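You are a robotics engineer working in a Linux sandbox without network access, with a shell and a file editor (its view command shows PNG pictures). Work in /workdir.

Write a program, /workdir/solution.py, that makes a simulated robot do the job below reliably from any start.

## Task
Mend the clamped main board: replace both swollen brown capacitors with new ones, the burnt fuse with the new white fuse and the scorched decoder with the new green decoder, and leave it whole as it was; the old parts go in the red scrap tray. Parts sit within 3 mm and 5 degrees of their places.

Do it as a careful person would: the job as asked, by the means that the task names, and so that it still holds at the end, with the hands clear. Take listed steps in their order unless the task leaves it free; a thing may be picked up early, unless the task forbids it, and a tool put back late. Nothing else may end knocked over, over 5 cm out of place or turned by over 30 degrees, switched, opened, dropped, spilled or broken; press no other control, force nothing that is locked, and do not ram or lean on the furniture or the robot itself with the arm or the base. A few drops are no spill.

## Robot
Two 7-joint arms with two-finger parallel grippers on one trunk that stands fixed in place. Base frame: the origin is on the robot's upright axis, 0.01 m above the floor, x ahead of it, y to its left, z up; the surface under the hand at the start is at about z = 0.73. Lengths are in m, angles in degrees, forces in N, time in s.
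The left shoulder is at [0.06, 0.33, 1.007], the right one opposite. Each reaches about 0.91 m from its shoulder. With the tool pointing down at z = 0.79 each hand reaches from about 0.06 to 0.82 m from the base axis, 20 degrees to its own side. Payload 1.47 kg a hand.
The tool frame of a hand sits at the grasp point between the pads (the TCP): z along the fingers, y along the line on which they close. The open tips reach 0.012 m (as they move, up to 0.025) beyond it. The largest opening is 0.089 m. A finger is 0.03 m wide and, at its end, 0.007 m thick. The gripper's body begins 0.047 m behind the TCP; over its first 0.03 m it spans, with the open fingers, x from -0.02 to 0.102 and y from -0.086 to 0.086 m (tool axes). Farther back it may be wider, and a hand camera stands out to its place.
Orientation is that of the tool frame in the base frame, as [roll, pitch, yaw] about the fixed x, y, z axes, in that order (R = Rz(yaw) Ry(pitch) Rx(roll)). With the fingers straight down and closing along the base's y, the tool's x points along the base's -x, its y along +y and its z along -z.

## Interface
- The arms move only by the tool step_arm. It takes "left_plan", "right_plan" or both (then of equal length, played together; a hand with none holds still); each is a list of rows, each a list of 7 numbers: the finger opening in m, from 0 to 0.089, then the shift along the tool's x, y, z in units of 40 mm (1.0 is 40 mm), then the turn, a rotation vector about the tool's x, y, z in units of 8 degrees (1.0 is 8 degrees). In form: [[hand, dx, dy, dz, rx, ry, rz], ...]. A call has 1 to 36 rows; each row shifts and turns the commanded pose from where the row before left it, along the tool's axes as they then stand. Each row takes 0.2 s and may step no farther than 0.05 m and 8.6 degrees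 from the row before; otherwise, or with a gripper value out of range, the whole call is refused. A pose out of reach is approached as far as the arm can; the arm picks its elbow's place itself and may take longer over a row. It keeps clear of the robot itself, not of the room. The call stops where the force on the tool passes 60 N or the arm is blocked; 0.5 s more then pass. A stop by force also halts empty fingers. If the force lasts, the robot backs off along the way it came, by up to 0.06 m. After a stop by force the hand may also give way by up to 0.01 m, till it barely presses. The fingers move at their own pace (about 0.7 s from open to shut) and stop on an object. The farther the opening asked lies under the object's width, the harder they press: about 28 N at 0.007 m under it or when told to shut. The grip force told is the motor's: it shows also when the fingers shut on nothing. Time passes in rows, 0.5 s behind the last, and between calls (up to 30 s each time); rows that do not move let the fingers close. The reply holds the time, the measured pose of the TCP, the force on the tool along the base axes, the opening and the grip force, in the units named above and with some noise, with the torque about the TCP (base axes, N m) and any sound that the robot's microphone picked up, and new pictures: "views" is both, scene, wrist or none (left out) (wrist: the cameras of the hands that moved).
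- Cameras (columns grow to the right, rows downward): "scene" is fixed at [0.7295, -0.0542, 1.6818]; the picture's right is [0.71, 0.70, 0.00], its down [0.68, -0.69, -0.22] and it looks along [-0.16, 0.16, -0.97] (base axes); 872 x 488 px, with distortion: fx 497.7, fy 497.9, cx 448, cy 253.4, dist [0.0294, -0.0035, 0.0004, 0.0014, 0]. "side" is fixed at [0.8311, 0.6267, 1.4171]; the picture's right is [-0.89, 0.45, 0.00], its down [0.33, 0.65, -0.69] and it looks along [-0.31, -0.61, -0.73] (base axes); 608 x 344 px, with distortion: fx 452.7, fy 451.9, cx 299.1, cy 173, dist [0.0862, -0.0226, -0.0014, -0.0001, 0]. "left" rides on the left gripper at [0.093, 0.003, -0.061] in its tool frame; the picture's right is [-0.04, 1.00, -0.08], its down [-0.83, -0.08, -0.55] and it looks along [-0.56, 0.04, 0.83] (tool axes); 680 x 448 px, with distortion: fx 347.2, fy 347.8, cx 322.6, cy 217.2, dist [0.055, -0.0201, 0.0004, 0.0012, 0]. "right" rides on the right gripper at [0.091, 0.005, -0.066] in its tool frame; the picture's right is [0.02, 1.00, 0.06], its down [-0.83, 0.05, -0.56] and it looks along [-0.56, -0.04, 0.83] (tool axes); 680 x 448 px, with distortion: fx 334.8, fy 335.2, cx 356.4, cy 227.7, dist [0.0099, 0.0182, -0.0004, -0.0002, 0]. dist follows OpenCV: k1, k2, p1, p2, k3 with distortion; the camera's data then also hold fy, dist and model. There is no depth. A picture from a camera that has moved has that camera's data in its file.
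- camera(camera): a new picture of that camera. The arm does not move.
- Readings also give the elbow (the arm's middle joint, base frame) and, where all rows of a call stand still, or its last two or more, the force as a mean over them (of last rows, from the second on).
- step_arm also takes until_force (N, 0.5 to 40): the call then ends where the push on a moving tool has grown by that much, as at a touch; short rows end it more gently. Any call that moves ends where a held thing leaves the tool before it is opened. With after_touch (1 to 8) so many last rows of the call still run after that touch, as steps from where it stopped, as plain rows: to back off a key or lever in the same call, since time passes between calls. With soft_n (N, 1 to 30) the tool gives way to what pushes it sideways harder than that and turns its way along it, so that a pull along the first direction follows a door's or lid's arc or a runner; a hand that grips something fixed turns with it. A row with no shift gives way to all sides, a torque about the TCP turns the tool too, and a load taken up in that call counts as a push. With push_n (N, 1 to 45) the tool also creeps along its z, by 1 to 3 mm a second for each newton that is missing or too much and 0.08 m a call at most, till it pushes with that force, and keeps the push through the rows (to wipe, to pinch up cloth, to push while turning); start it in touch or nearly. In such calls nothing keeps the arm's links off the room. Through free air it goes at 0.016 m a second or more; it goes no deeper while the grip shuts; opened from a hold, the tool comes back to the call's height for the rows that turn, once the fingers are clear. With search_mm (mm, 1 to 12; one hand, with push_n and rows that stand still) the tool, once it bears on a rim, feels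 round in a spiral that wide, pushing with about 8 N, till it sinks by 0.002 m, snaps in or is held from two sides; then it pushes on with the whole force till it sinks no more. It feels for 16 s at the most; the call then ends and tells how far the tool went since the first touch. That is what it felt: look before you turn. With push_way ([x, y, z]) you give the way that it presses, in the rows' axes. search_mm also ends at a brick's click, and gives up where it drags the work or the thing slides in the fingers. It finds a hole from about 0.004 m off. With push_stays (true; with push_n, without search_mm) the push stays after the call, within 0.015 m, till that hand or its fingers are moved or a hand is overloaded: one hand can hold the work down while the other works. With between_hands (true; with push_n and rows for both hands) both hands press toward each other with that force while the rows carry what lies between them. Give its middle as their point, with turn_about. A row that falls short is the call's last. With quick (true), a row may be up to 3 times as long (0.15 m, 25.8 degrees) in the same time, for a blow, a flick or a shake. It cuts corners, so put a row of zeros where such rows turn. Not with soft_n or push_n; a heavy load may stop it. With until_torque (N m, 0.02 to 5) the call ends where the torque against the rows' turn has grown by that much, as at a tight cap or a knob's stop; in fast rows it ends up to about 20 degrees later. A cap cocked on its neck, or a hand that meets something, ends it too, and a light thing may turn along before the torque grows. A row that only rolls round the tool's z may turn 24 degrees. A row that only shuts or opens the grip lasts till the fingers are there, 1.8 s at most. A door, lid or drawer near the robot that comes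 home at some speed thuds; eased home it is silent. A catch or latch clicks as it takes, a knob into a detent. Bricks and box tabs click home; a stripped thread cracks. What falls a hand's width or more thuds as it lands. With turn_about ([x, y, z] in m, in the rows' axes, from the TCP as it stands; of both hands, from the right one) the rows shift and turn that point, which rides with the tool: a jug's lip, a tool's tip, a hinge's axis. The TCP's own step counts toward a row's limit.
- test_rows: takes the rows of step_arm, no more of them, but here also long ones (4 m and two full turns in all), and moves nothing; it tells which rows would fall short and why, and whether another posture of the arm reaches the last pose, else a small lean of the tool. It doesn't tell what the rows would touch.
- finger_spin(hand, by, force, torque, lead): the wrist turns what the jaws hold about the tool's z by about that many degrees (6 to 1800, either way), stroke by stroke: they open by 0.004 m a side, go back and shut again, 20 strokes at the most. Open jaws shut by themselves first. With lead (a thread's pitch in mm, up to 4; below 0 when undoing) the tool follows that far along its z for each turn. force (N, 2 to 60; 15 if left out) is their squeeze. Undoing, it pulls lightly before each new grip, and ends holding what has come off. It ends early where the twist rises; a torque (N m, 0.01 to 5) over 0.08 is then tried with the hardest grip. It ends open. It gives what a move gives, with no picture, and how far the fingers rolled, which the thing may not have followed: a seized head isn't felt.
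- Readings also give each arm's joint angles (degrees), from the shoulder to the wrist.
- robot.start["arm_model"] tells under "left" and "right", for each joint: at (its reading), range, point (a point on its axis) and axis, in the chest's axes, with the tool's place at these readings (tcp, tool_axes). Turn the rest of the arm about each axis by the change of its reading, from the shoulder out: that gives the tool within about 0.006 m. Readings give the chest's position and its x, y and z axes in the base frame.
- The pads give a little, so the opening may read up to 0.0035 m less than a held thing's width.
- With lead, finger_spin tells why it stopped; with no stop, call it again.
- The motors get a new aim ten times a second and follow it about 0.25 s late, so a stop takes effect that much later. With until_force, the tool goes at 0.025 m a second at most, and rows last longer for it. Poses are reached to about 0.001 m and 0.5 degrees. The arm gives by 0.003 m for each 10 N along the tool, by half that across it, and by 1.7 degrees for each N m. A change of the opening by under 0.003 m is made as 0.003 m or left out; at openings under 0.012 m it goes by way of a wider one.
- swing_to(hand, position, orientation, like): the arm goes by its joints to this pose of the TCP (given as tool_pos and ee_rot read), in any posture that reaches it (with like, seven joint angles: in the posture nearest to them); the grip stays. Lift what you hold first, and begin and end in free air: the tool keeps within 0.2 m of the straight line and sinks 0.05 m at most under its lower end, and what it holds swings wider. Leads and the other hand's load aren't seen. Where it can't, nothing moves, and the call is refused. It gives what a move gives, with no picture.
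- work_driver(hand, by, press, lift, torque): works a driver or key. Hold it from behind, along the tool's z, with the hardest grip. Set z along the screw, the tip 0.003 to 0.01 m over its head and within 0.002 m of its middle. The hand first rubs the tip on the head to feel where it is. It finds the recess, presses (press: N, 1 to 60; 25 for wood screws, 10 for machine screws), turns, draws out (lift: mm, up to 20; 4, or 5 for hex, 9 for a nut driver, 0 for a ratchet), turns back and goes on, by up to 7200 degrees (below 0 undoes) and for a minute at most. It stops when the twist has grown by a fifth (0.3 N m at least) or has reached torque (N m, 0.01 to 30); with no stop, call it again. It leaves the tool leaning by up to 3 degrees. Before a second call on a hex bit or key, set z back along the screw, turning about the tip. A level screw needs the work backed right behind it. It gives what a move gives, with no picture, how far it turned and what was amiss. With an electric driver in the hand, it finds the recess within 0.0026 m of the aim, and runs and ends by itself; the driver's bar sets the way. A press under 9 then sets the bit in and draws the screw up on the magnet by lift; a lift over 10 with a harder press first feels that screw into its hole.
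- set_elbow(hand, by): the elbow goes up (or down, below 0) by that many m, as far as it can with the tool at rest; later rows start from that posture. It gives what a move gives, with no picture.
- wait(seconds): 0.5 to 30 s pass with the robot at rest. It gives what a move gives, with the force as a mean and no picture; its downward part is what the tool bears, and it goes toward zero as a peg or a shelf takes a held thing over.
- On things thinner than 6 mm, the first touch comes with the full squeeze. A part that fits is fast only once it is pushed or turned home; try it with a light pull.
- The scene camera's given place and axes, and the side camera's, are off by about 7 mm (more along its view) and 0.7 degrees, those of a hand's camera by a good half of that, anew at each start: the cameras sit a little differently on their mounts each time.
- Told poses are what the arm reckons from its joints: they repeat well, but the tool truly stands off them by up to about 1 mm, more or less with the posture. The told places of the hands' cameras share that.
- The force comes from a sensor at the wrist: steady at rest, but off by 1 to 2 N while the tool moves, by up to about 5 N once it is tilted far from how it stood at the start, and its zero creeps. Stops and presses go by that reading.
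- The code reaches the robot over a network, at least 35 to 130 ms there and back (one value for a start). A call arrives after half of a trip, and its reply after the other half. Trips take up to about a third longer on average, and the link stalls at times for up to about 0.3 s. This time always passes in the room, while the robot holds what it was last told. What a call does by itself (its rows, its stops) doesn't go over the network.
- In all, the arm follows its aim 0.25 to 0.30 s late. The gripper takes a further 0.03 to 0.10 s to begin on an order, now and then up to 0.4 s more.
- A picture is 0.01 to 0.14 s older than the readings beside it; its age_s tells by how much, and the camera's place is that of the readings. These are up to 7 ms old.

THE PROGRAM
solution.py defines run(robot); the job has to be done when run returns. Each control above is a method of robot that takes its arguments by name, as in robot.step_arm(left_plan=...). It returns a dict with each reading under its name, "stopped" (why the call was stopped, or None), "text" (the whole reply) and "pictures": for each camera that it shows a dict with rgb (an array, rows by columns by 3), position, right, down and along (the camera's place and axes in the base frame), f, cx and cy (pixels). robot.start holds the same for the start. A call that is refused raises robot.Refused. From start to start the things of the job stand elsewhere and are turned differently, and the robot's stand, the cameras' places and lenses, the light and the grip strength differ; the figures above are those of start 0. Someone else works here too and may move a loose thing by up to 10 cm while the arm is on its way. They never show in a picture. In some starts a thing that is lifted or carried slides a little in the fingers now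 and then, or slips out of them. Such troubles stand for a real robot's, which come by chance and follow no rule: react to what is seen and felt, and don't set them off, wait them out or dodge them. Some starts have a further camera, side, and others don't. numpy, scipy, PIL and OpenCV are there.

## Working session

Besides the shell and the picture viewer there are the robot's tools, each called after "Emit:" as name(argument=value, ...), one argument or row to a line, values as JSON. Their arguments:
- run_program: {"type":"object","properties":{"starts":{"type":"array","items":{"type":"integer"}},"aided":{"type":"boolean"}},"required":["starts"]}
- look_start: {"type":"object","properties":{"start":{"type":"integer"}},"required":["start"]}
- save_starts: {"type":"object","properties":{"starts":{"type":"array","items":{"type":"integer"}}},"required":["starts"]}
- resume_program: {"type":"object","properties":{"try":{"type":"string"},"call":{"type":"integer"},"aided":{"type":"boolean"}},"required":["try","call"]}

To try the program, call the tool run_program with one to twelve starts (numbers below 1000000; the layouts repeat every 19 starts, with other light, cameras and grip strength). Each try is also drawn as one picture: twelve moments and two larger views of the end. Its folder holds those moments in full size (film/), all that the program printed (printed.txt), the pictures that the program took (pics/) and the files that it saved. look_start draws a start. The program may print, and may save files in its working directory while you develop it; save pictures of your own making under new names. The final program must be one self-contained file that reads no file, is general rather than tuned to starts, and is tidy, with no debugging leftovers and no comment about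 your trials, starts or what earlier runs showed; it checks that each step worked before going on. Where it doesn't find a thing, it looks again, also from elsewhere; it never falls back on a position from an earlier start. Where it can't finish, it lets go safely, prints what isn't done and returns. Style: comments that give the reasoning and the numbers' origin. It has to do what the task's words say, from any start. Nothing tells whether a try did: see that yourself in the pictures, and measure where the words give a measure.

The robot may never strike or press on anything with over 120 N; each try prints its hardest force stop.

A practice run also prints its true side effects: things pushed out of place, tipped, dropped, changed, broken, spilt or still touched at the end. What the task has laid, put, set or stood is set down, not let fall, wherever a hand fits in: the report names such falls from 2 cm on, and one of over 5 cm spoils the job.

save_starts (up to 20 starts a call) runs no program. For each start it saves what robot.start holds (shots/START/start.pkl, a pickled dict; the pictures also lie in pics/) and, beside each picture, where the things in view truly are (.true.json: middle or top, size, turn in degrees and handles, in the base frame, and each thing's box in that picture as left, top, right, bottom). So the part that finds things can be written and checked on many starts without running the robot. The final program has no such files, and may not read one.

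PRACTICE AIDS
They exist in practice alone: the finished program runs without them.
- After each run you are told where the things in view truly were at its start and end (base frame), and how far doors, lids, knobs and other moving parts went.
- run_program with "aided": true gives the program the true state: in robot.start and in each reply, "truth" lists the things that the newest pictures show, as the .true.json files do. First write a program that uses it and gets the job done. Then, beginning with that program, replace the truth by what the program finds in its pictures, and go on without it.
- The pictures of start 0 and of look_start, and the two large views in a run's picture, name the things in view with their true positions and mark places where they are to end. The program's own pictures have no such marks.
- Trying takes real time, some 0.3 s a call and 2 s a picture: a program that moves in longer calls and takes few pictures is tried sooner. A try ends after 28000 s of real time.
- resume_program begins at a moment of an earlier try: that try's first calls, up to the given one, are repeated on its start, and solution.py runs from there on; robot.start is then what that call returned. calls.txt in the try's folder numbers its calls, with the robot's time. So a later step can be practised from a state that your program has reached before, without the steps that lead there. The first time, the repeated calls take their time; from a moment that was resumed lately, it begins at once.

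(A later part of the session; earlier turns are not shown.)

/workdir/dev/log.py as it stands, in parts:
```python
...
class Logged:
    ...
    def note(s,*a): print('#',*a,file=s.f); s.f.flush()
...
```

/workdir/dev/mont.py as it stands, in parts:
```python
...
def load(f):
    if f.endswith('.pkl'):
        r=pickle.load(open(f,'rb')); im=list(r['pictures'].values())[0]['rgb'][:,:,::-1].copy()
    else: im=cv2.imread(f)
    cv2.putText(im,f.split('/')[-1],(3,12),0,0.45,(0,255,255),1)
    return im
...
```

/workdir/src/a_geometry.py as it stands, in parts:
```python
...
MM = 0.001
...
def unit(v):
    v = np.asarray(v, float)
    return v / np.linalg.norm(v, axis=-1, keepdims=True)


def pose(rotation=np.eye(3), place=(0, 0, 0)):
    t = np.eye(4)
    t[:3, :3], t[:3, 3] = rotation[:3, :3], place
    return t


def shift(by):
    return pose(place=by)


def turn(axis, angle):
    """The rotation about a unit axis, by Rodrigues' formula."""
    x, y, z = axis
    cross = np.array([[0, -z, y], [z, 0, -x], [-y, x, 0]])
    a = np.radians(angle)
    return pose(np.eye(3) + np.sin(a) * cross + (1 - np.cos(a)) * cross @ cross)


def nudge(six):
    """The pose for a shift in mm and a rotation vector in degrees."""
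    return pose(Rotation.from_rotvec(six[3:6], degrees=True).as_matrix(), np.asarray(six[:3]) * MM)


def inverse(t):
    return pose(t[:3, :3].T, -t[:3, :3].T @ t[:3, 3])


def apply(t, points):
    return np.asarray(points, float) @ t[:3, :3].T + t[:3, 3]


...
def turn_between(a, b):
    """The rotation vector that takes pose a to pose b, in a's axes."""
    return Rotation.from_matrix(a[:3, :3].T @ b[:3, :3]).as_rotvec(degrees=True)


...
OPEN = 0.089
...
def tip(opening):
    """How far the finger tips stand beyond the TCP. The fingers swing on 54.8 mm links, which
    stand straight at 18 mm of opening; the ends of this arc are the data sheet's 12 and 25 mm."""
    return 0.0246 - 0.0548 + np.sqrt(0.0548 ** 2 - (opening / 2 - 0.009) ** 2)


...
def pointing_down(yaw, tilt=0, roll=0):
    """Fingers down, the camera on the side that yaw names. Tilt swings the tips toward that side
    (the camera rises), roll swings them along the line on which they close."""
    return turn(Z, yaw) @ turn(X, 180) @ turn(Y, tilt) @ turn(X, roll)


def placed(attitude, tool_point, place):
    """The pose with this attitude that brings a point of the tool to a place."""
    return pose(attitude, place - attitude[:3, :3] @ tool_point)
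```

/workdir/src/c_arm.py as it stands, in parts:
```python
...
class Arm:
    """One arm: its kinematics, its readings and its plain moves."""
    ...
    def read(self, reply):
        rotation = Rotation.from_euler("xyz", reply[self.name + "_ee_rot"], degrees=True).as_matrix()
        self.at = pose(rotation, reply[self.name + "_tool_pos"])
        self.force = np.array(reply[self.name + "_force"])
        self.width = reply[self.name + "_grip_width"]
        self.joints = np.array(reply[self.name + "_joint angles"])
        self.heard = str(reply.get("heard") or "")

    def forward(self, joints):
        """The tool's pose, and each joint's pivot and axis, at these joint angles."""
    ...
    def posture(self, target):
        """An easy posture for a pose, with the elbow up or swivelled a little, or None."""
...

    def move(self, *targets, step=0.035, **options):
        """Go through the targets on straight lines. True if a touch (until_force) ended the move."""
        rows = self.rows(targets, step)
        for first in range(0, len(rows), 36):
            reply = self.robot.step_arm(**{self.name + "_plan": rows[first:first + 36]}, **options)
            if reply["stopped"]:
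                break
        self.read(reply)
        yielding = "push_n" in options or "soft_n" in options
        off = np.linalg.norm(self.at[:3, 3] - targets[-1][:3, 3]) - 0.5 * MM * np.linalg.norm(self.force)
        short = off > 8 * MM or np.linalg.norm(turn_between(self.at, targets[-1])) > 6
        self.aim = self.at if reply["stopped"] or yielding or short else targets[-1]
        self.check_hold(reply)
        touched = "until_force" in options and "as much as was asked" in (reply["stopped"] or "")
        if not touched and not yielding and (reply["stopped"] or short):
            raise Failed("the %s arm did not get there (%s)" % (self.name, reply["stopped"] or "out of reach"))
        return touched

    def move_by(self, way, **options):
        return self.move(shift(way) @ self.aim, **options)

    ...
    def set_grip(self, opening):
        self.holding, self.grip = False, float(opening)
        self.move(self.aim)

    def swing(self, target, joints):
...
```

View /workdir/start0/pics/000_scene.png

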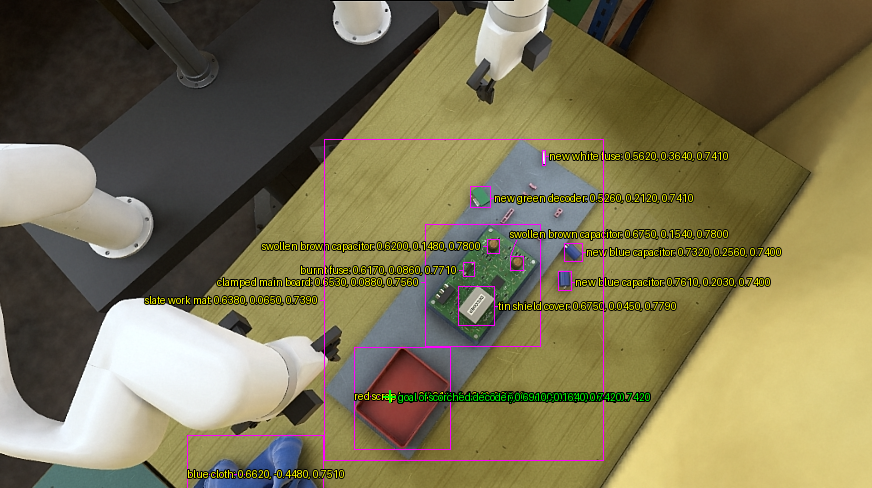

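```bash
cd /workdir && cat dev/e6.py && cat > dev/st.py <<'EOF'
import pickle,numpy as np
exec(open('/workdir/src/a_geometry.py').read()+open('/workdir/src/c_arm.py').read())
np.set_printoptions(precision=2,suppress=True,linewidth=190)
D=pickle.load(open('/workdir/runs/007_start4/stiff.pkl','rb'))
for d in D[:60]:
    n,aim,at,q,F,M=d
    print(n[0],((at[:3,3]-aim[:3,3])*1000),aim[:3,:3]@turn_between(aim,at),np.array(F),np.array(M))
print(len(D))
EOF
python3 dev/st.py
```

```text
def thing(r,name): return [t for t in r['truth'] if t['name']==name and 'centre' in t]
def run(robot):
    s=robot.start; robot=Logged(robot); note=robot.note
    np.set_printoptions(precision=1,suppress=True,linewidth=200)
    L=Arm(robot,'left'); R=Arm(robot,'right')
    def sw(A,t): A.swing(t,A.posture(t))
    G=pose(pointing_down(0,0),[0.68,-0.33,0.9]); sw(R,G)
    err=lambda:(R.at[:3,3]-R.aim[:3,3])*1000
    for ax in(Y,Z):
        o=[]
        for d in [0.3]*6+[-0.3]*8:
            R.move_by(ax*d*MM); o.append(err()@ax)
        print(ax,np.array(o))
    rng=np.random.default_rng(0); D=rng.normal(size=(5,3))*0.01
    for mode in('fast','slow','still','dither','swing'):
        o=[]
        for d in D:
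            R.move(shift(d)@G)
            if mode=='fast': R.move(G)
            if mode=='slow': R.move(*[shift(d*f)@G for f in(.5,.25,.12,.06,.03,.01,0)])
            if mode=='still': R.move(*[G]*10)
            if mode=='dither': R.move(*[shift(np.array([1,1,1])*f*MM)@G for f in(0,2,2,-1.6,-1.6,1.2,1.2,-.9,-.9,.6,.6,-.3,-.3,0)])
            if mode=='swing': R.swing(G,R.joints)
            o.append(err())
        print(mode,*o)
    print(robot.test_rows(right_plan=[[0.05,0,0,-1,0,0,0],[0.05,10,0,0,0,0,0]]))
    print(robot.test_rows(right_plan=[[0.05,0,0,-1,0,0,0]]))
    data=[]
    zt=thing(s,'slate work mat')[0]['foot_top_z'][0]
    for A,att,p in((R,(0,0,0),[0.43,-0.25]),(R,(20,25,0),[0.78,-0.16]),(L,(0,0,-40),[0.46,0.08]),(L,(0,0,0),[0.72,0.38])):
        A.set_grip(0); H=placed(pointing_down(*att),[0,0,0.024],np.array([*p,zt]))
        sw(A,shift([0,0,0.14])@H); A.move(shift([0,0,0.012])@H)
        def rec(): data.append((A.name,A.aim,A.at,A.joints,A.force,np.array(robot.last[A.name+'_moment'])))
        rec()
        while A.force[2]<22: A.move_by([0,0,-0.003]); rec()
        H=A.aim
        for i in range(8): A.move(H@nudge(rng.normal(size=6)*[1.2,1.2,1.2,.3,.3,.3])); rec()
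        A.move_by([0,0,0.16]); rec()
    pickle.dump(data,open('stiff.pkl','wb'))
r [-0.1  0.  -0.2] [-0.2  0.3  0.2] [0.1 0.3 0.3] [-0.03  0.03  0.  ]
r [ 0.   0.1 -0.2] [-0.2  0.1  0.2] [-0.2 -0.3  0.1] [ 0.05 -0.03  0.  ]
r [0.  0.1 0. ] [-0.2  0.2  0.2] [ 0.1 -0.1  0.1] [0.02 0.01 0.  ]
r [ 0.   0.2 -0.5] [-0.2  0.2  0.2] [ 0.1 -0.1  0.3] [0.03 0.01 0.  ]
r [0.4 0.3 1.1] [-0.1  0.1  0.2] [-1.3 -0.3  2.8] [0.   0.01 0.  ]
r [0.3 0.3 4. ] [-0.2 -0.1  0.2] [-4.6 -0.9 10.3] [-0.03 -0.01  0.  ]
r [0.3 0.3 7. ] [-0.2 -0.1  0.2] [-7.8 -1.9 17.7] [-0.03  0.05  0.01]
r [ 0.3  0.3 10. ] [-0.2 -0.1  0.2] [-11.   -2.6  25.5] [-0.06  0.11  0.02]
r [ 1.18 -0.55  9.62] [0.18 0.11 0.16] [-7.2 -3.2 22. ] [-0.11  0.29  0.  ]
r [-1.34 -0.6  10.42] [-0.17 -0.07 -0.02] [-12.6  -4.1  26.7] [-0.11  0.25  0.02]
r [ 1.41 -0.15 10.26] [-0.1  -0.26  0.15] [-8.9 -2.6 24.6] [-0.03  0.22  0.04]
r [-0.25  0.66 10.43] [-0.1  -0.24  0.14] [-10.4  -2.6  25.6] [-0.05  0.25  0.12]
r [-1.39 -1.31 11.82] [-0.2   0.13 -0.02] [-14.9  -6.9  31.8] [-0.18  0.28  0.03]
r [ 0.78  1.85 12.35] [-0.14  0.19  0.01] [-11.7   0.5  29.6] [-0.03  0.34 -0.06]
r [ 1.85  0.49 10.79] [-0.11 -0.08  0.03] [-7.9 -1.4 25.6] [0.07 0.27 0.  ]
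r [-0.34 -0.82  9.21] [-0.27 -0.35 -0.18] [-10.3  -4.   23. ] [-0.02 -0.02  0.04]
r [-0.34 -0.22 -0.09] [ 0.03 -0.05 -0.18] [ 0.1 -0.1 -0.2] [0.02 0.01 0.  ]
r [0.63 0.47 2.05] [ 0.15 -0.16  0.04] [0.2 0.1 1.3] [-0.04  0.07 -0.02]
r [0.13 0.27 0.55] [ 0.12 -0.06  0.04] [ 0.2 -0.2  0.5] [0.01 0.05 0.  ]
r [0.13 0.17 1.95] [ 0.12 -0.06  0.04] [-0.8 -0.6  3.2] [0.02 0.07 0.  ]
r [0.33 0.17 4.95] [ 0.12 -0.06  0.04] [-3.3 -1.1  6.8] [0.   0.16 0.01]
r [0.73 0.27 7.75] [ 0.1  -0.28  0.  ] [-3.7 -1.5  9.7] [0.   0.15 0.02]
r [ 0.73  0.27 10.75] [ 0.14 -0.38  0.1 ] [-6.5 -1.5 13.4] [0.01 0.24 0.  ]
r [ 0.73  0.27 13.75] [ 0.14 -0.38  0.1 ] [-9.1 -2.  17.2] [-0.04  0.35 -0.01]
r [ 0.73  0.27 16.75] [ 0.14 -0.38  0.1 ] [-11.5  -2.6  21.1] [-0.06  0.44  0.  ]
r [ 0.73  0.27 19.75] [ 0.14 -0.38  0.1 ] [-14.4  -3.3  24.9] [-0.07  0.52 -0.01]
r [ 1.03  0.67 19.72] [ 0.07 -0.62  0.04] [-15.   -3.1  25.1] [-0.11  0.51 -0.02]
r [ 2.74  0.93 21.61] [ 0.01 -0.73 -0.01] [-11.9  -3.1  25.6] [-0.1   0.42  0.05]
r [ 1.71 -0.25 21.44] [ 0.19 -0.36  0.09] [-14.3  -3.8  25.7] [-0.16  0.51 -0.08]
r [ 1.95  0.47 18.88] [ 0.09 -0.51 -0.15] [-11.5  -2.4  22.5] [-0.06  0.38  0.02]
r [-0.89 -1.26 20.93] [-0.05  0.27 -0.12] [-20.9  -5.3  28.2] [-0.16  0.69 -0.05]
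r [ 1.29  0.75 21.24] [ 0.21 -0.21  0.02] [-15.5  -3.2  26.1] [-0.09  0.53 -0.08]
r [ 1.89  1.19 21.54] [ 0.29 -0.45  0.24] [-13.5  -2.5  26.4] [-0.1   0.48  0.02]
r [ 2.04  0.13 21.07] [ 0.22 -0.44  0.13] [-14.1  -3.4  25.5] [-0.12  0.5   0.01]
r [0.04 0.33 0.27] [0.13 0.06 0.07] [0.2 0.1 0.4] [-0.02  0.05 -0.02]
l [ 0.6  -0.03 -0.49] [-0.1 -0.1 -0. ] [ 0.3 -0.2  0.5] [ 0.07  0.03 -0.01]
l [-0.2  -0.33  0.51] [-0.  -0.1 -0. ] [ 0.1 -0.7  0. ] [0.08 0.02 0.  ]
l [ 0.   -0.13  0.21] [-0.  -0.1 -0. ] [-0.1 -0.4 -0.1] [0.03 0.   0.02]
l [ 0.   -0.13  0.41] [-0.1 -0.1 -0. ] [-0.4 -0.1  0.8] [0.02 0.02 0.01]
l [ 0.1  -0.03  3.41] [-0.2  0.  -0.1] [-2.7  0.6  7.2] [0.03 0.08 0.  ]
l [ 0.1  -0.03  6.31] [-0.4  0.  -0.1] [-5.6  2.  14.1] [-0.06  0.17 -0.02]
l [0.1  0.07 9.21] [-0.6 -0.1 -0.1] [-8.4  3.3 21. ] [-0.1   0.23  0.  ]
l [ 0.1   0.17 12.11] [-0.8 -0.1 -0.2] [-11.1   4.7  27.9] [-0.16  0.29  0.02]
l [-0.03  0.16 12.36] [-0.81  0.    0.17] [-11.1   4.5  28.3] [-0.17  0.35  0.03]
l [-0.67  1.65 12.63] [-0.64  0.11 -0.35] [-13.1   6.7  31.5] [-0.17  0.4  -0.17]
l [ 1.81 -0.44 11.51] [-0.77 -0.25 -0.38] [-5.4  3.  23.6] [-0.14  0.3  -0.25]
l [ 1.34 -0.58 13.17] [-1.21 -0.   -0.36] [-7.1  2.5 28.4] [-0.19  0.46 -0.17]
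l [-1.05  2.45 11.99] [-0.49  0.15 -0.26] [-12.4   8.4  29.9] [-0.11  0.4  -0.22]
l [-0.21  0.71 12.18] [-0.8  -0.25 -0.46] [-11.4   4.8  28.5] [-0.15  0.1  -0.16]
l [ 0.43  0.17 13.73] [-0.71 -0.05 -0.31] [-12.9   5.8  32.3] [-0.18  0.13 -0.13]
l [ 0.91 -1.08 10.76] [-0.79 -0.15 -0.35] [-8.1  2.5 24.5] [-0.16  0.09 -0.15]
l [ 0.01  0.82 -0.04] [0.11 0.15 0.25] [-0.2 -0.5  0.1] [ 0.08 -0.01  0.02]
l [ 0.3 -0.6  1. ] [ 0.1 -0.  -0.1] [ 0.4 -0.3  0.3] [ 0.04  0.05 -0.01]
l [-0.4  0.1  0.6] [ 0.1  0.1 -0.1] [ 0.  -0.5 -0.4] [0.08 0.01 0.  ]
l [-0.2  0.2  0. ] [ 0.1  0.2 -0.1] [-0.2 -0.1  0.1] [ 0.01 -0.03  0.01]
l [ 0.   0.4 -0.1] [ 0.1  0.2 -0.1] [ 0.1 -0.1 -0.3] [0.01 0.02 0.01]
l [0.3 0.3 0.5] [ 0.1  0.1 -0.1] [-0.2 -0.2  0.3] [ 0.01 -0.01  0.  ]
l [0.6 0.3 3.4] [ 0.1 -0.  -0.1] [-2.3 -0.4  4.2] [0.03 0.   0.  ]
l [0.8 0.2 6.3] [ 0.1 -0.  -0.1] [-5.4 -0.5  9.2] [0.   0.1  0.01]
l [0.8 0.2 9.3] [ 0.1 -0.  -0.1] [-6.5 -0.6 12.9] [-0.02  0.17  0.  ]
71
```

```bash
cd /workdir && cat > dev/st.py <<'EOF'
import pickle,numpy as np
from scipy.optimize import nnls
exec(open('/workdir/src/a_geometry.py').read()+open('/workdir/src/c_arm.py').read())
np.set_printoptions(precision=2,suppress=True,linewidth=190)
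D=pickle.load(open('/workdir/runs/007_start4/stiff.pkl','rb'))
class R: start=pickle.load(open('/workdir/shots/4/start.pkl','rb'))
A={n:Arm(R,n) for n in('left','right')}
rows=[];b=[]
for n,aim,at,q,F,M in D:
    t,p,ax=A[n].forward(q); J=np.vstack([np.cross(ax,t[:3,3]-p).T,ax.T])
    tau=J.T@np.r_[F,M]
    W=np.array([1000]*3+[57.3*3]*3)
    rows.append(J*tau*W[:,None]); b.append(np.r_[at[:3,3]-aim[:3,3],np.radians(aim[:3,:3]@turn_between(aim,at))]*W)
c,_=nnls(np.vstack(rows),np.concatenate(b)); print(c*1000)
for r,y,d in list(zip(rows,b,D))[::3]: print(y,r@c,d[3])
EOF
python3 dev/st.py
```

```text
[ 0.36  1.79  0.    0.    1.34  2.8  34.48]
[-0.1  0.  -0.2 -0.6  0.9  0.6] [ 0.06  0.03  0.08  0.01 -0.05  0.01] [ 11.2   5.1   1.  147.7  -0.4  27.5  12.4]
[ 0.   0.2 -0.5 -0.6  0.6  0.6] [ 0.08  0.01  0.09  0.01 -0.06 -0.  ] [ 11.2   6.8   1.  147.8  -0.5  25.6  12.5]
[ 0.3  0.3  7.  -0.6 -0.3  0.6] [ 1.53  0.28  3.06  0.21 -1.1   0.06] [ 11.2   7.1   1.  147.9  -0.6  25.   12.6]
[-1.34 -0.6  10.42 -0.51 -0.22 -0.07] [ 1.84  0.26  4.22  0.23 -1.32  0.1 ] [ 11.    7.1   1.1 148.    0.   24.8  11.9]
[-1.39 -1.31 11.82 -0.61  0.4  -0.06] [ 2.14  0.2   4.97  0.26 -1.53  0.13] [ 11.    7.1   1.1 148.    0.1  24.8  12.1]
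[-0.34 -0.82  9.21 -0.81 -1.04 -0.53] [ 1.94  0.28  3.93  0.26 -1.39  0.22] [ 11.6   7.2   0.7 147.8  -1.1  25.2  14. ]
[ 0.13  0.27  0.55  0.36 -0.19  0.13] [ 0.2  -0.01  0.5   0.06 -0.13 -0.08] [ 11.7  50.7   1.6  84.2   5.9  20.4 -12.7]
[ 0.73  0.27  7.75  0.31 -0.85  0.  ] [ 2.93  0.43  8.21  0.44 -2.17 -0.08] [ 11.7  51.    1.6  84.1   5.9  20.  -12.7]
[ 0.73  0.27 16.75  0.41 -1.13  0.3 ] [ 5.53  1.08 16.36  0.92 -4.07 -0.27] [ 11.6  51.1   1.7  84.    5.9  19.9 -12.8]
[ 2.74  0.93 21.61  0.04 -2.18 -0.02] [ 7.25  1.31 20.85  1.   -5.42  0.04] [ 11.6  51.1   1.7  84.1   6.1  19.7 -12.5]
[-0.89 -1.26 20.93 -0.16  0.81 -0.37] [ 6.16  1.21 19.33  1.14 -4.38 -0.46] [ 11.9  51.3   1.4  83.7   5.8  20.2 -12.5]
[ 2.04  0.13 21.07  0.65 -1.31  0.39] [ 6.69  1.34 19.73  1.06 -4.94 -0.11] [ 12.2  51.1   1.   84.3   5.5  19.3 -12.2]
[-0.2  -0.33  0.51 -0.   -0.3  -0.  ] [-0.04 -0.08  0.04 -0.03  0.05  0.03] [ 25.1  19.3  -6.5 134.1  77.1  40.8 -48.3]
[ 0.1  -0.03  3.41 -0.6   0.   -0.3 ] [ 0.64 -0.96  2.27 -0.63 -0.33  0.06] [ 24.8  20.5  -6.3 133.7  78.   40.9 -49.5]
[ 0.1   0.17 12.11 -2.4  -0.3  -0.6 ] [ 2.51 -3.47  8.6  -2.35 -1.24  0.32] [ 24.4  20.7  -6.3 133.6  78.4  41.5 -50.2]
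[ 1.81 -0.44 11.51 -2.32 -0.75 -1.14] [ 2.68 -2.92  8.01 -2.02 -2.01 -0.36] [ 24.2  20.8  -6.2 133.6  78.8  41.7 -50.8]
[-0.21  0.71 12.18 -2.39 -0.75 -1.39] [ 2.6  -3.57  8.89 -2.39 -2.34 -0.91] [ 24.4  20.8  -6.2 133.5  78.1  41.4 -49.7]
[ 0.01  0.82 -0.04  0.32  0.44  0.74] [-0.05 -0.05  0.02 -0.01  0.05  0.01] [ 24.8  -2.   -8.4 135.8  54.8  48.4 -21.7]
[-0.2  0.2  0.   0.3  0.6 -0.3] [ 0.01 -0.01  0.05 -0.   -0.01  0.06] [-4.2 51.  -0.2 73.8  0.1 55.4 -4.5]
[ 0.6  0.3  3.4  0.3 -0.  -0.3] [ 0.78  0.02  2.58  0.04 -0.56 -0.01] [-4.2 51.6 -0.2 73.7  0.1 54.7 -4.5]
[ 0.8  0.2 12.3  0.3 -0.  -0.3] [ 2.95  0.18 10.28  0.15 -2.11 -0.01] [-4.2 51.8 -0.2 73.5  0.1 54.8 -4.5]
[ 0.76  0.1  13.52  0.02  0.22 -0.24] [ 3.32  0.14 11.78  0.15 -2.39  0.15] [-3.9 51.6 -0.4 73.8 -0.2 54.4 -4.5]
[ 2.54  0.18 16.22  0.43  0.05  0.02] [ 4.26  0.35 13.8   0.25 -3.04 -0.43] [-4.3 51.8 -0.1 73.6  0.2 54.2 -4.6]
[ 3.24 -1.13 16.38 -1.02 -1.03  0.75] [ 4.52  0.03 13.75  0.19 -3.23  0.21] [-4.3 52.  -0.2 73.   0.3 54.8 -4.3]
```

```bash
cd /workdir && cat >> dev/st.py <<'EOF'
print()
for n,aim,at,q,F,M in D:
    if F[2]<5: continue
    t,p,ax=A[n].forward(q); J=np.vstack([np.cross(ax,t[:3,3]-p).T,ax.T])
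    tau=J.T@np.r_[F,M]
    dq=np.degrees(np.linalg.pinv(J)@np.r_[at[:3,3]-aim[:3,3],np.radians(aim[:3,:3]@turn_between(aim,at))])
    print(dq[[1,3,5,4]],tau[[1,3,5,4]])
EOF
python3 dev/st.py | tail -n +26 | awk 'NR%2==1'
```

```text
[-1.27 -0.05  1.27 -0.42] [-4.73 -0.89  0.69 -0.02]
[-1.62 -0.32  2.01  0.51] [-6.18 -2.05  0.52 -0.07]
[-1.81 -0.11  1.68 -0.22] [-6.87 -2.07  0.64 -0.05]
[-2.37  0.13  2.42 -0.28] [-7.91 -0.54  1.83 -0.2 ]
[-1.75 -0.39  2.09 -0.15] [-7.52 -2.98  0.28  0.06]
[-0.53  0.1   0.35  0.05] [-3.99 -1.73 -0.35  0.02]
[-1.22  0.45  0.38  0.02] [-7.98 -3.53 -0.79  0.06]
[-1.93  0.62  0.92 -0.  ] [-12.19  -5.    -0.93   0.05]
[-2.28  0.83  0.83 -0.06] [-14.19  -5.44  -0.92   0.04]
[-2.34  0.48  1.49  0.01] [-14.74  -5.92  -1.17   0.04]
[-2.61  0.71  2.17 -0.06] [-14.8   -4.36  -0.02   0.05]
[-2.26  0.4   1.38  0.04] [-15.57  -6.71  -1.38   0.03]
[-0.5   0.12  0.33 -0.45] [-2.58 -0.74  0.79  0.07]
[-1.43  0.47  0.78 -0.85] [-7.35 -1.7   2.26  0.15]
[-1.97  0.72  0.96 -0.98] [-9.89 -2.33  3.04  0.26]
[-1.54  0.2   1.11 -1.29] [-9.18 -3.86  2.23  0.32]
[-2.05  0.8   1.12 -1.87] [-9.89 -1.49  2.74 -0.23]
[-2.08  0.55  1.19 -1.73] [-11.41  -2.68   3.34   0.06]
[-0.42 -0.35  0.76 -0.09] [-4.7  -1.52  0.74  0.01]
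[-0.99 -0.37  1.36 -0.09] [-8.91 -3.02  1.29  0.03]
[-0.81 -1.11  1.66  0.12] [-10.94  -5.03   0.41  -0.04]
[-1.41 -0.2   1.47  0.01] [-12.16  -4.29   1.7   -0.25]
[-0.96 -1.12  2.09 -0.1 ] [-11.85  -4.66   1.22  -0.12]
[-1.22 -0.41  1.7  -0.09] [-11.1   -3.54   1.92   0.13]
```

```bash
cd /workdir && cat > dev/e7.py <<'EOF'
def thing(r,name): return [t for t in r['truth'] if t['name']==name and 'centre' in t]
def give(A):
    out=unit((A.at[:3,3]-A.shoulder)*[1,1,0]); return (0.7*np.eye(3)+0.4*(np.outer(out,Z)+np.outer(Z,out)))*MM
def bear(A,f): A.move(shift(0.9*give(A)@(A.force-A.tare-f*Z))@A.aim)
def dither(A,t): A.move(*[shift(np.ones(3)*f*MM)@t for f in(0,1.6,1.6,-1.2,-1.2,.9,.9,-.6,-.6,.3,.3,0)])
def run(robot):
    s=robot.start; robot=Logged(robot); note=robot.note
    np.set_printoptions(precision=1,suppress=True,linewidth=200)
    out=open('out.txt','w')
    def say(*a): print(*a,file=out); out.flush(); note(*a)
    L=Arm(robot,'left'); R=Arm(robot,'right')
    B=thing(s,'clamped main board')[0]; k=B['size'][0]/0.1605
    T=pose(turn(Z,B['yaw']),[*B['centre'][:2],B['foot_top_z'][0]+0.0192*k]); by=B['yaw']+90
    def sw(A,t): A.swing(t,A.posture(t))
    def hold(spot,att):
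        H=placed(att,[0,-0.007,tip(0)],apply(T,spot))
        L.set_grip(0); sw(L,shift([0,0.08,0.12])@H); L.move(shift([0,0,0.06])@H,shift([0,0,0.008])@H); L.tare=L.force; L.move_by([0,0,-0.02],step=0.003,until_force=3)
        for f in(12,22,22): bear(L,f)
    def trials(A,G,P,offs,up):
        for d,search in offs:
            t=P@nudge([d[0],d[1],0,*(list(d[2:])+[0,0,0])[:3]])@inverse(P)@G
            dither(A,shift([0,0,up])@t); A.tare=A.force
            A.move_by([0,0,-up-0.003],step=0.002,until_force=3); z1=A.at[2,3]-t[2,3]; h=A.heard; zs=[]
            if search:
                A.move(A.aim,A.aim,A.aim,push_n=20,push_way=(-A.aim[2,:3]).tolist(),search_mm=search); h+=A.heard
                say('   ',robot.last['stopped'],[l for l in robot.last['text'].split('\n') if not l.startswith(('left','right','chest','truth'))][:6],A.force)
                A.aim=shift(-give(A)@(A.force-A.tare))@A.at
            else:
              for f in(5,8,12,16,20,25):
                if 'snap' in h: break
                bear(A,f); h+=A.heard; zs.append((A.at[2,3]-t[2,3])*1000)
            say('TRIAL',d,search,'touch',round(z1*1000,1),np.array(zs),'end',((A.at[:3,3]-G[:3,3])@T[:3,:3]*1000),h,A.force)
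            bear(A,0)
            if not pull(A,G,up): return
    def pull(A,G,up):
        F=0;h=''; z0=A.at[2,3]
        for f in range(3,45,3):
            bear(A,-f); F=min(F,A.force[2]-A.tare[2]); h+=A.heard
            if A.at[2,3]>z0+0.003: break
        rest=A.aim@inverse(A.at)
        say('  pulled',round(F,1),h,A.width,(A.at[:3,3]-G[:3,3])*1000,A.force)
        A.move(pose(A.aim,[*G[:2,3],A.aim[2,3]]),pose(A.aim,G[:3,3]+[0,0,up+0.005]),step=0.005)
        if np.linalg.norm(A.aim[:3,3]-A.at[:3,3])>0.0012: dither(A,A.aim); A.aim=pose(A.aim,A.at[:3,3])
        return A.width>0.002
    def grasp(A,G,w):
        A.set_grip(min(OPEN,w+0.014)); A.move(shift([0,0,0.06])@G); dither(A,G); A.tare=A.force; A.set_grip(0); say('grasp',A.force,A.width); bear(A,0); return pose(G,A.at[:3,3])
    def scrap(A,dx,dy):
        tr=thing(s,'red scrap tray')[0]['centre']
        A.move_by([0,0,0.04]); A.move(pose(A.aim,[tr[0]+dx,tr[1]+dy,A.aim[2,3]])); A.move_by([0,0,-0.16],step=0.005,until_force=3); A.set_grip(A.width+0.012); A.move_by([0,0,0.12])
    c=sorted(thing(s,'swollen brown capacitor'),key=lambda t:t['centre'][0])[0]
    G=placed(pointing_down(by-90,-20),[0,0,tip(0.021)-0.015],np.r_[c['centre'][:2],c['foot_top_z'][1]])
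    sw(R,shift([0,-0.1,0.1])@G)
    hold([-0.085,0,0],pointing_down(by,0,-45))
    G=grasp(R,G,0.021); pull(R,G,0.012)
    trials(R,G,pose(T,np.r_[c['centre'][:2],c['foot_top_z'][0]]),[([0,0],0),([1,0],0),([0,1],0),([-1.6,0],0),([0,-1.6],0),([0,0,0,0,8],0),([0,0,4,0,0],0),([0,0,0,4,0],0),([2,1],4),([-1,2.5],4),([0,0,0,0,-15],0),([0,2.4],0)],0.012)
    scrap(R,0.02,0.02)
    f=thing(s,'burnt fuse')[0]['centre']
    G=placed(pointing_down(by+90,40),[-0.015,0,tip(0.006)],np.array(f)-[0,0,0.004])
    sw(R,shift([0,-0.08,0.12])@G)
    G=grasp(R,G,0.006); pull(R,G,0.012); robot.camera(camera='right')
    trials(R,G,pose(T,f),[([0,0],0),([0.8,0],0),([0,1.5],0),([-1.6,0],0),([0,0,0,0,6],0),([0,0,0,5,0],0),([2,1],4)],0.012)
    scrap(R,-0.02,0.0)
    c=thing(s,'tin shield cover')[0]
    G=placed(pointing_down(by,0),[0,0,tip(0.057)-0.015],np.r_[c['centre'][:2],c['foot_top_z'][1]])
    sw(R,shift([0,-0.05,0.08])@G)
    G=grasp(R,G,0.057); pull(R,G,0.04)
    trials(R,G,pose(T,np.r_[c['centre'][:2],c['foot_top_z'][0]]),[([0,0],0),([1,0],0),([0,1],0),([-1.6,0],0),([0,0,0,0,3],0),([2,1],4)],0.04)
    scrap(R,-0.17,0.0)
    G=placed(pointing_down(by-90,0),[0,0,tip(0.008)-0.012],np.r_[c['centre'][:2],T[2,3]+0.0228*k])
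    sw(R,shift([0,-0.05,0.08])@G)
    G=grasp(R,G,0.008); pull(R,G,0.014)
    trials(R,G,pose(T,np.r_[c['centre'][:2],c['foot_top_z'][0]]),[([0,0],0),([1,0],0),([0,1],0),([-1.6,0],0),([0,-1.6],0),([0,0,0,0,4],0),([0,0,4,0,0],0),([0,0,0,4,0],0),([2,1],4)],0.014)
    scrap(R,0.0,-0.03)
EOF
cat src/a_geometry.py src/c_arm.py dev/log.py dev/e7.py > solution.py
```

```text
(no output)
```

Emit:
run_program(
  starts=[4],
  aided=true,
)

```text
start 4: the program crashed; ended at 29 s after 19 calls; force stops 0; side effects: mb board is still touched; mb can1 old is still touched; picture: runs/008_start4/film.png
truly, at the start (base frame, m): clamped main board middle [0.617, -0.026, 0.768], turned -92.0 degrees; new blue capacitor middle [0.74, -0.036, 0.753], turned 89.0 degrees; new blue capacitor middle [0.784, 0.199, 0.753], turned 166.0 degrees; new white fuse middle [0.547, 0.236, 0.753], turned -108.0 degrees; new green decoder middle [0.516, -0.032, 0.754], turned 20.0 degrees; tin shield cover middle [0.633, -0.074, 0.792], turned -92.0 degrees; swollen brown capacitor middle [0.593, 0.039, 0.793], turned -92.0 degrees; swollen brown capacitor middle [0.649, 0.036, 0.793], turned -92.0 degrees; burnt fuse middle [0.58, -0.023, 0.784], turned -92.0 degrees; red scrap tray top [0.645, -0.255, 0.754], turned -89.0 degrees; red scrap tray middle [0.645, -0.255, 0.763], turned -89.0 degrees; slate work mat middle [0.616, -0.017, 0.751], turned -89.0 degrees; blue cloth middle [0.602, -0.528, 0.763], its own corners [[0.733, -0.574, 0.743], [0.687, -0.5, 0.743], [0.537, -0.467, 0.743], [0.473, -0.611, 0.764]], 28% lying open
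truly, at the end (base frame, m): clamped main board middle [0.617, -0.026, 0.768], turned -92.0 degrees; new blue capacitor middle [0.74, -0.036, 0.753], turned 89.0 degrees; new blue capacitor middle [0.784, 0.199, 0.753], turned 166.0 degrees; new white fuse middle [0.547, 0.236, 0.753], turned -108.0 degrees; new green decoder middle [0.516, -0.032, 0.754], turned 20.0 degrees; tin shield cover middle [0.633, -0.074, 0.792], turned -92.0 degrees; swollen brown capacitor middle [0.599, 0.042, 0.812], turned -93.0 degrees; swollen brown capacitor middle [0.649, 0.036, 0.793], turned -92.0 degrees; burnt fuse middle [0.58, -0.023, 0.784], turned -92.0 degrees; red scrap tray top [0.645, -0.255, 0.754], turned -89.0 degrees; slate work mat middle [0.616, -0.017, 0.751], turned -89.0 degrees; red scrap tray middle [0.645, -0.255, 0.763], turned -89.0 degrees
Traceback (most recent call last):
  File "solution.py", line 363, in run
    G=grasp(R,G,0.021); pull(R,G,0.012)
                        ~~~~^^^^^^^^^^^
  File "solution.py", line 347, in pull
    bear(A,-f); F=min(F,A.force[2]-A.tare[2]); h+=A.heard
    ~~~~^^^^^^
  File "solution.py", line 313, in bear
    def bear(A,f): A.move(shift(0.9*give(A)@(A.force-A.tare-f*Z))@A.aim)
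                   ~~~~~~^^^^^^^^^^^^^^^^^^^^^^^^^^^^^^^^^^^^^^^^^^^^^^^
  File "solution.py", line 260, in move
    raise Failed("the %s arm did not get there (%s)" % (self.name, reply["stopped"] or "out of reach"))
<run_path>.Failed: the right arm did not get there (out of reach)
```

```bash
cd /workdir && cut -c1-170 runs/008_start4/log.txt
```

```text
1 5.8 swing R 0  [0.5931, -0.0641, 0.9201] F [0.0, -0.2, -0.1] w 0.0888 q [21, 21, 0, 100, 23, 52, 99]  
2 7.2 step_ L 1  [0.4417, 0.1385, 1.0086] F [-0.1, -0.1, -0.4] w 0.0 q [46, -10, -18, 120, -3, 69, -150]  
3 10.5 swing L 0  [0.6207, 0.151, 0.9163] F [-0.5, -0.5, 0.1] w 0.0 q [3, 25, -1, 99, 51, 65, -26]  
4 12.1 step_ L 5  [0.621, 0.0708, 0.8048] F [0.2, -0.3, 0.4] w 0.0 q [9, 38, 4, 98, 58, 51, -31]  
5 13.7 step_ L 7 {'until_force': 3} [0.6202, 0.071, 0.7955] F [-0.3, -0.1, 0.9] w 0.0 q [8, 39, 4, 98, 58, 50, -32] stopped in row 5 (left hand): TOUCH 
6 14.5 step_ L 1  [0.62, 0.0711, 0.7954] F [3.1, -1.9, 8.0] w 0.0 q [8, 39, 4, 99, 59, 50, -33]  
7 15.4 step_ L 1  [0.6198, 0.0713, 0.7954] F [3.1, -2.2, 18.8] w 0.0 q [8, 39, 5, 99, 59, 49, -34]  
8 16.2 step_ L 1  [0.6198, 0.0713, 0.7954] F [-0.1, 0.0, 21.7] w 0.0 q [8, 39, 5, 99, 59, 50, -34]  
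9 17.4 step_ R 1  [0.5931, -0.0644, 0.9201] F [0.0, -0.3, 0.1] w 0.0349 q [21, 21, 0, 100, 23, 52, 99]  
10 18.9 step_ R 4  [0.5931, 0.0364, 0.8808] F [0.5, -0.4, 0.0] w 0.0349 q [28, 31, 1, 91, 22, 47, 108]  
11 22.1 step_ R 13  [0.5929, 0.036, 0.8208] F [-0.1, -0.3, -0.1] w 0.0349 q [28, 36, 2, 93, 24, 40, 104]  
12 23.1 step_ R 1  [0.5926, 0.0359, 0.821] F [0.0, -0.2, 0.1] w 0.0212 q [28, 36, 2, 94, 24, 40, 104]  
# grasp [ 0.  -0.2  0.1] 0.0212
13 23.9 step_ R 1  [0.5926, 0.0359, 0.821] F [0.0, -0.3, 0.1] w 0.0212 q [28, 36, 2, 94, 24, 40, 104]  
14 24.8 step_ R 1  [0.5928, 0.036, 0.821] F [-0.9, -1.6, -3.4] w 0.0212 q [28, 36, 2, 93, 24, 41, 105]  
15 25.6 step_ R 1  [0.593, 0.0361, 0.821] F [-2.2, -2.3, -5.0] w 0.0212 q [28, 37, 2, 93, 23, 41, 105]  
16 26.4 step_ R 1  [0.5928, 0.036, 0.821] F [-0.1, -0.4, -9.5] w 0.0212 q [28, 36, 2, 93, 24, 41, 105]  
17 27.2 step_ R 1  [0.593, 0.0361, 0.8211] F [-1.8, -1.5, -13.0] w 0.0212 q [28, 37, 2, 93, 23, 41, 105]  
18 28.1 step_ R 1  [0.5929, 0.0361, 0.8224] F [-1.9, -0.4, -13.2] w 0.0212 q [28, 36, 2, 93, 23, 41, 105]  
19 28.9 step_ R 1  [0.5993, 0.039, 0.84] F [1.0, 0.1, 2.2] w 0.0212 q [28, 35, 2, 92, 23, 42, 105]  {'heard': 'pop'}
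```

```bash
cd /workdir && python3 - <<'EOF'
import re
s=open('src/c_arm.py').read()
s=s.replace('def move(self, *targets, step=0.035, **options):','def move(self, *targets, step=0.035, loaded=False, **options):')
s=s.replace('''        off = np.linalg.norm(self.at[:3, 3] - targets[-1][:3, 3]) - 0.5 * MM * np.linalg.norm(self.force)
        short = off > 8 * MM or np.linalg.norm(turn_between(self.at, targets[-1])) > 6
''','''        off = np.linalg.norm(self.at[:3, 3] - targets[-1][:3, 3]) - MM * np.linalg.norm(self.force)
        short = not loaded and (off > 8 * MM or np.linalg.norm(turn_between(self.at, targets[-1])) > 6)
''')
open('src/c_arm.py','w').write(s)
s=open('dev/e7.py').read()
s=s.replace("(A.force-A.tare-f*Z))@A.aim)","(A.force-A.tare-f*Z))@A.aim,loaded=True); A.robot.note('lag',(A.at[:3,3]-A.aim[:3,3])*1000)")
open('dev/e7.py','w').write(s)
EOF
cat src/a_geometry.py src/c_arm.py dev/log.py dev/e7.py > solution.py
```

```text
(no output)
```

Emit:
run_program(
  starts=[4],
  aided=true,
)

```text
start 4: the program ran to its end; ended at 692 s after 491 calls; force stops 0; side effects: the hand isn't clear of mb board; picture: runs/009_start4/film.png
truly, at the start (base frame, m): clamped main board middle [0.617, -0.026, 0.768], turned -92.0 degrees; new blue capacitor middle [0.74, -0.036, 0.753], turned 89.0 degrees; new blue capacitor middle [0.784, 0.199, 0.753], turned 166.0 degrees; new white fuse middle [0.547, 0.236, 0.753], turned -108.0 degrees; new green decoder middle [0.516, -0.032, 0.754], turned 20.0 degrees; tin shield cover middle [0.633, -0.074, 0.792], turned -92.0 degrees; swollen brown capacitor middle [0.593, 0.039, 0.793], turned -92.0 degrees; swollen brown capacitor middle [0.649, 0.036, 0.793], turned -92.0 degrees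; burnt fuse middle [0.58, -0.023, 0.784], turned -92.0 degrees; red scrap tray top [0.645, -0.255, 0.754], turned -89.0 degrees; red scrap tray middle [0.645, -0.255, 0.763], turned -89.0 degrees; slate work mat middle [0.616, -0.017, 0.751], turned -89.0 degrees; blue cloth middle [0.602, -0.528, 0.763], its own corners [[0.733, -0.574, 0.743], [0.687, -0.5, 0.743], [0.537, -0.467, 0.743], [0.473, -0.611, 0.764]], 28% lying open
truly, at the end (base frame, m): clamped main board middle [0.621, -0.025, 0.768], turned -93.0 degrees; new blue capacitor middle [0.74, -0.036, 0.753], turned 89.0 degrees; new blue capacitor middle [0.784, 0.199, 0.753], turned 166.0 degrees; new white fuse middle [0.547, 0.236, 0.753], turned -108.0 degrees; new green decoder middle [0.516, -0.032, 0.754], turned 20.0 degrees; tin shield cover middle [0.478, -0.255, 0.759], turned -94.0 degrees; swollen brown capacitor middle [0.667, -0.23, 0.771], turned -104.0 degrees; swollen brown capacitor middle [0.654, 0.037, 0.793], turned -93.0 degrees; burnt fuse middle [0.627, -0.247, 0.757], turned -93.0 degrees; scorched decoder middle [0.629, -0.283, 0.757], turned -93.0 degrees; red scrap tray top [0.645, -0.255, 0.754], turned -89.0 degrees; slate work mat middle [0.616, -0.017, 0.751], turned -89.0 degrees; red scrap tray middle [0.645, -0.255, 0.763], turned -89.0 degrees; blue cloth middle [0.602, -0.528, 0.763], its own corners [[0.733, -0.574, 0.743], [0.687, -0.5, 0.743], [0.537, -0.467, 0.743], [0.473, -0.611, 0.764]], 28% lying open
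```

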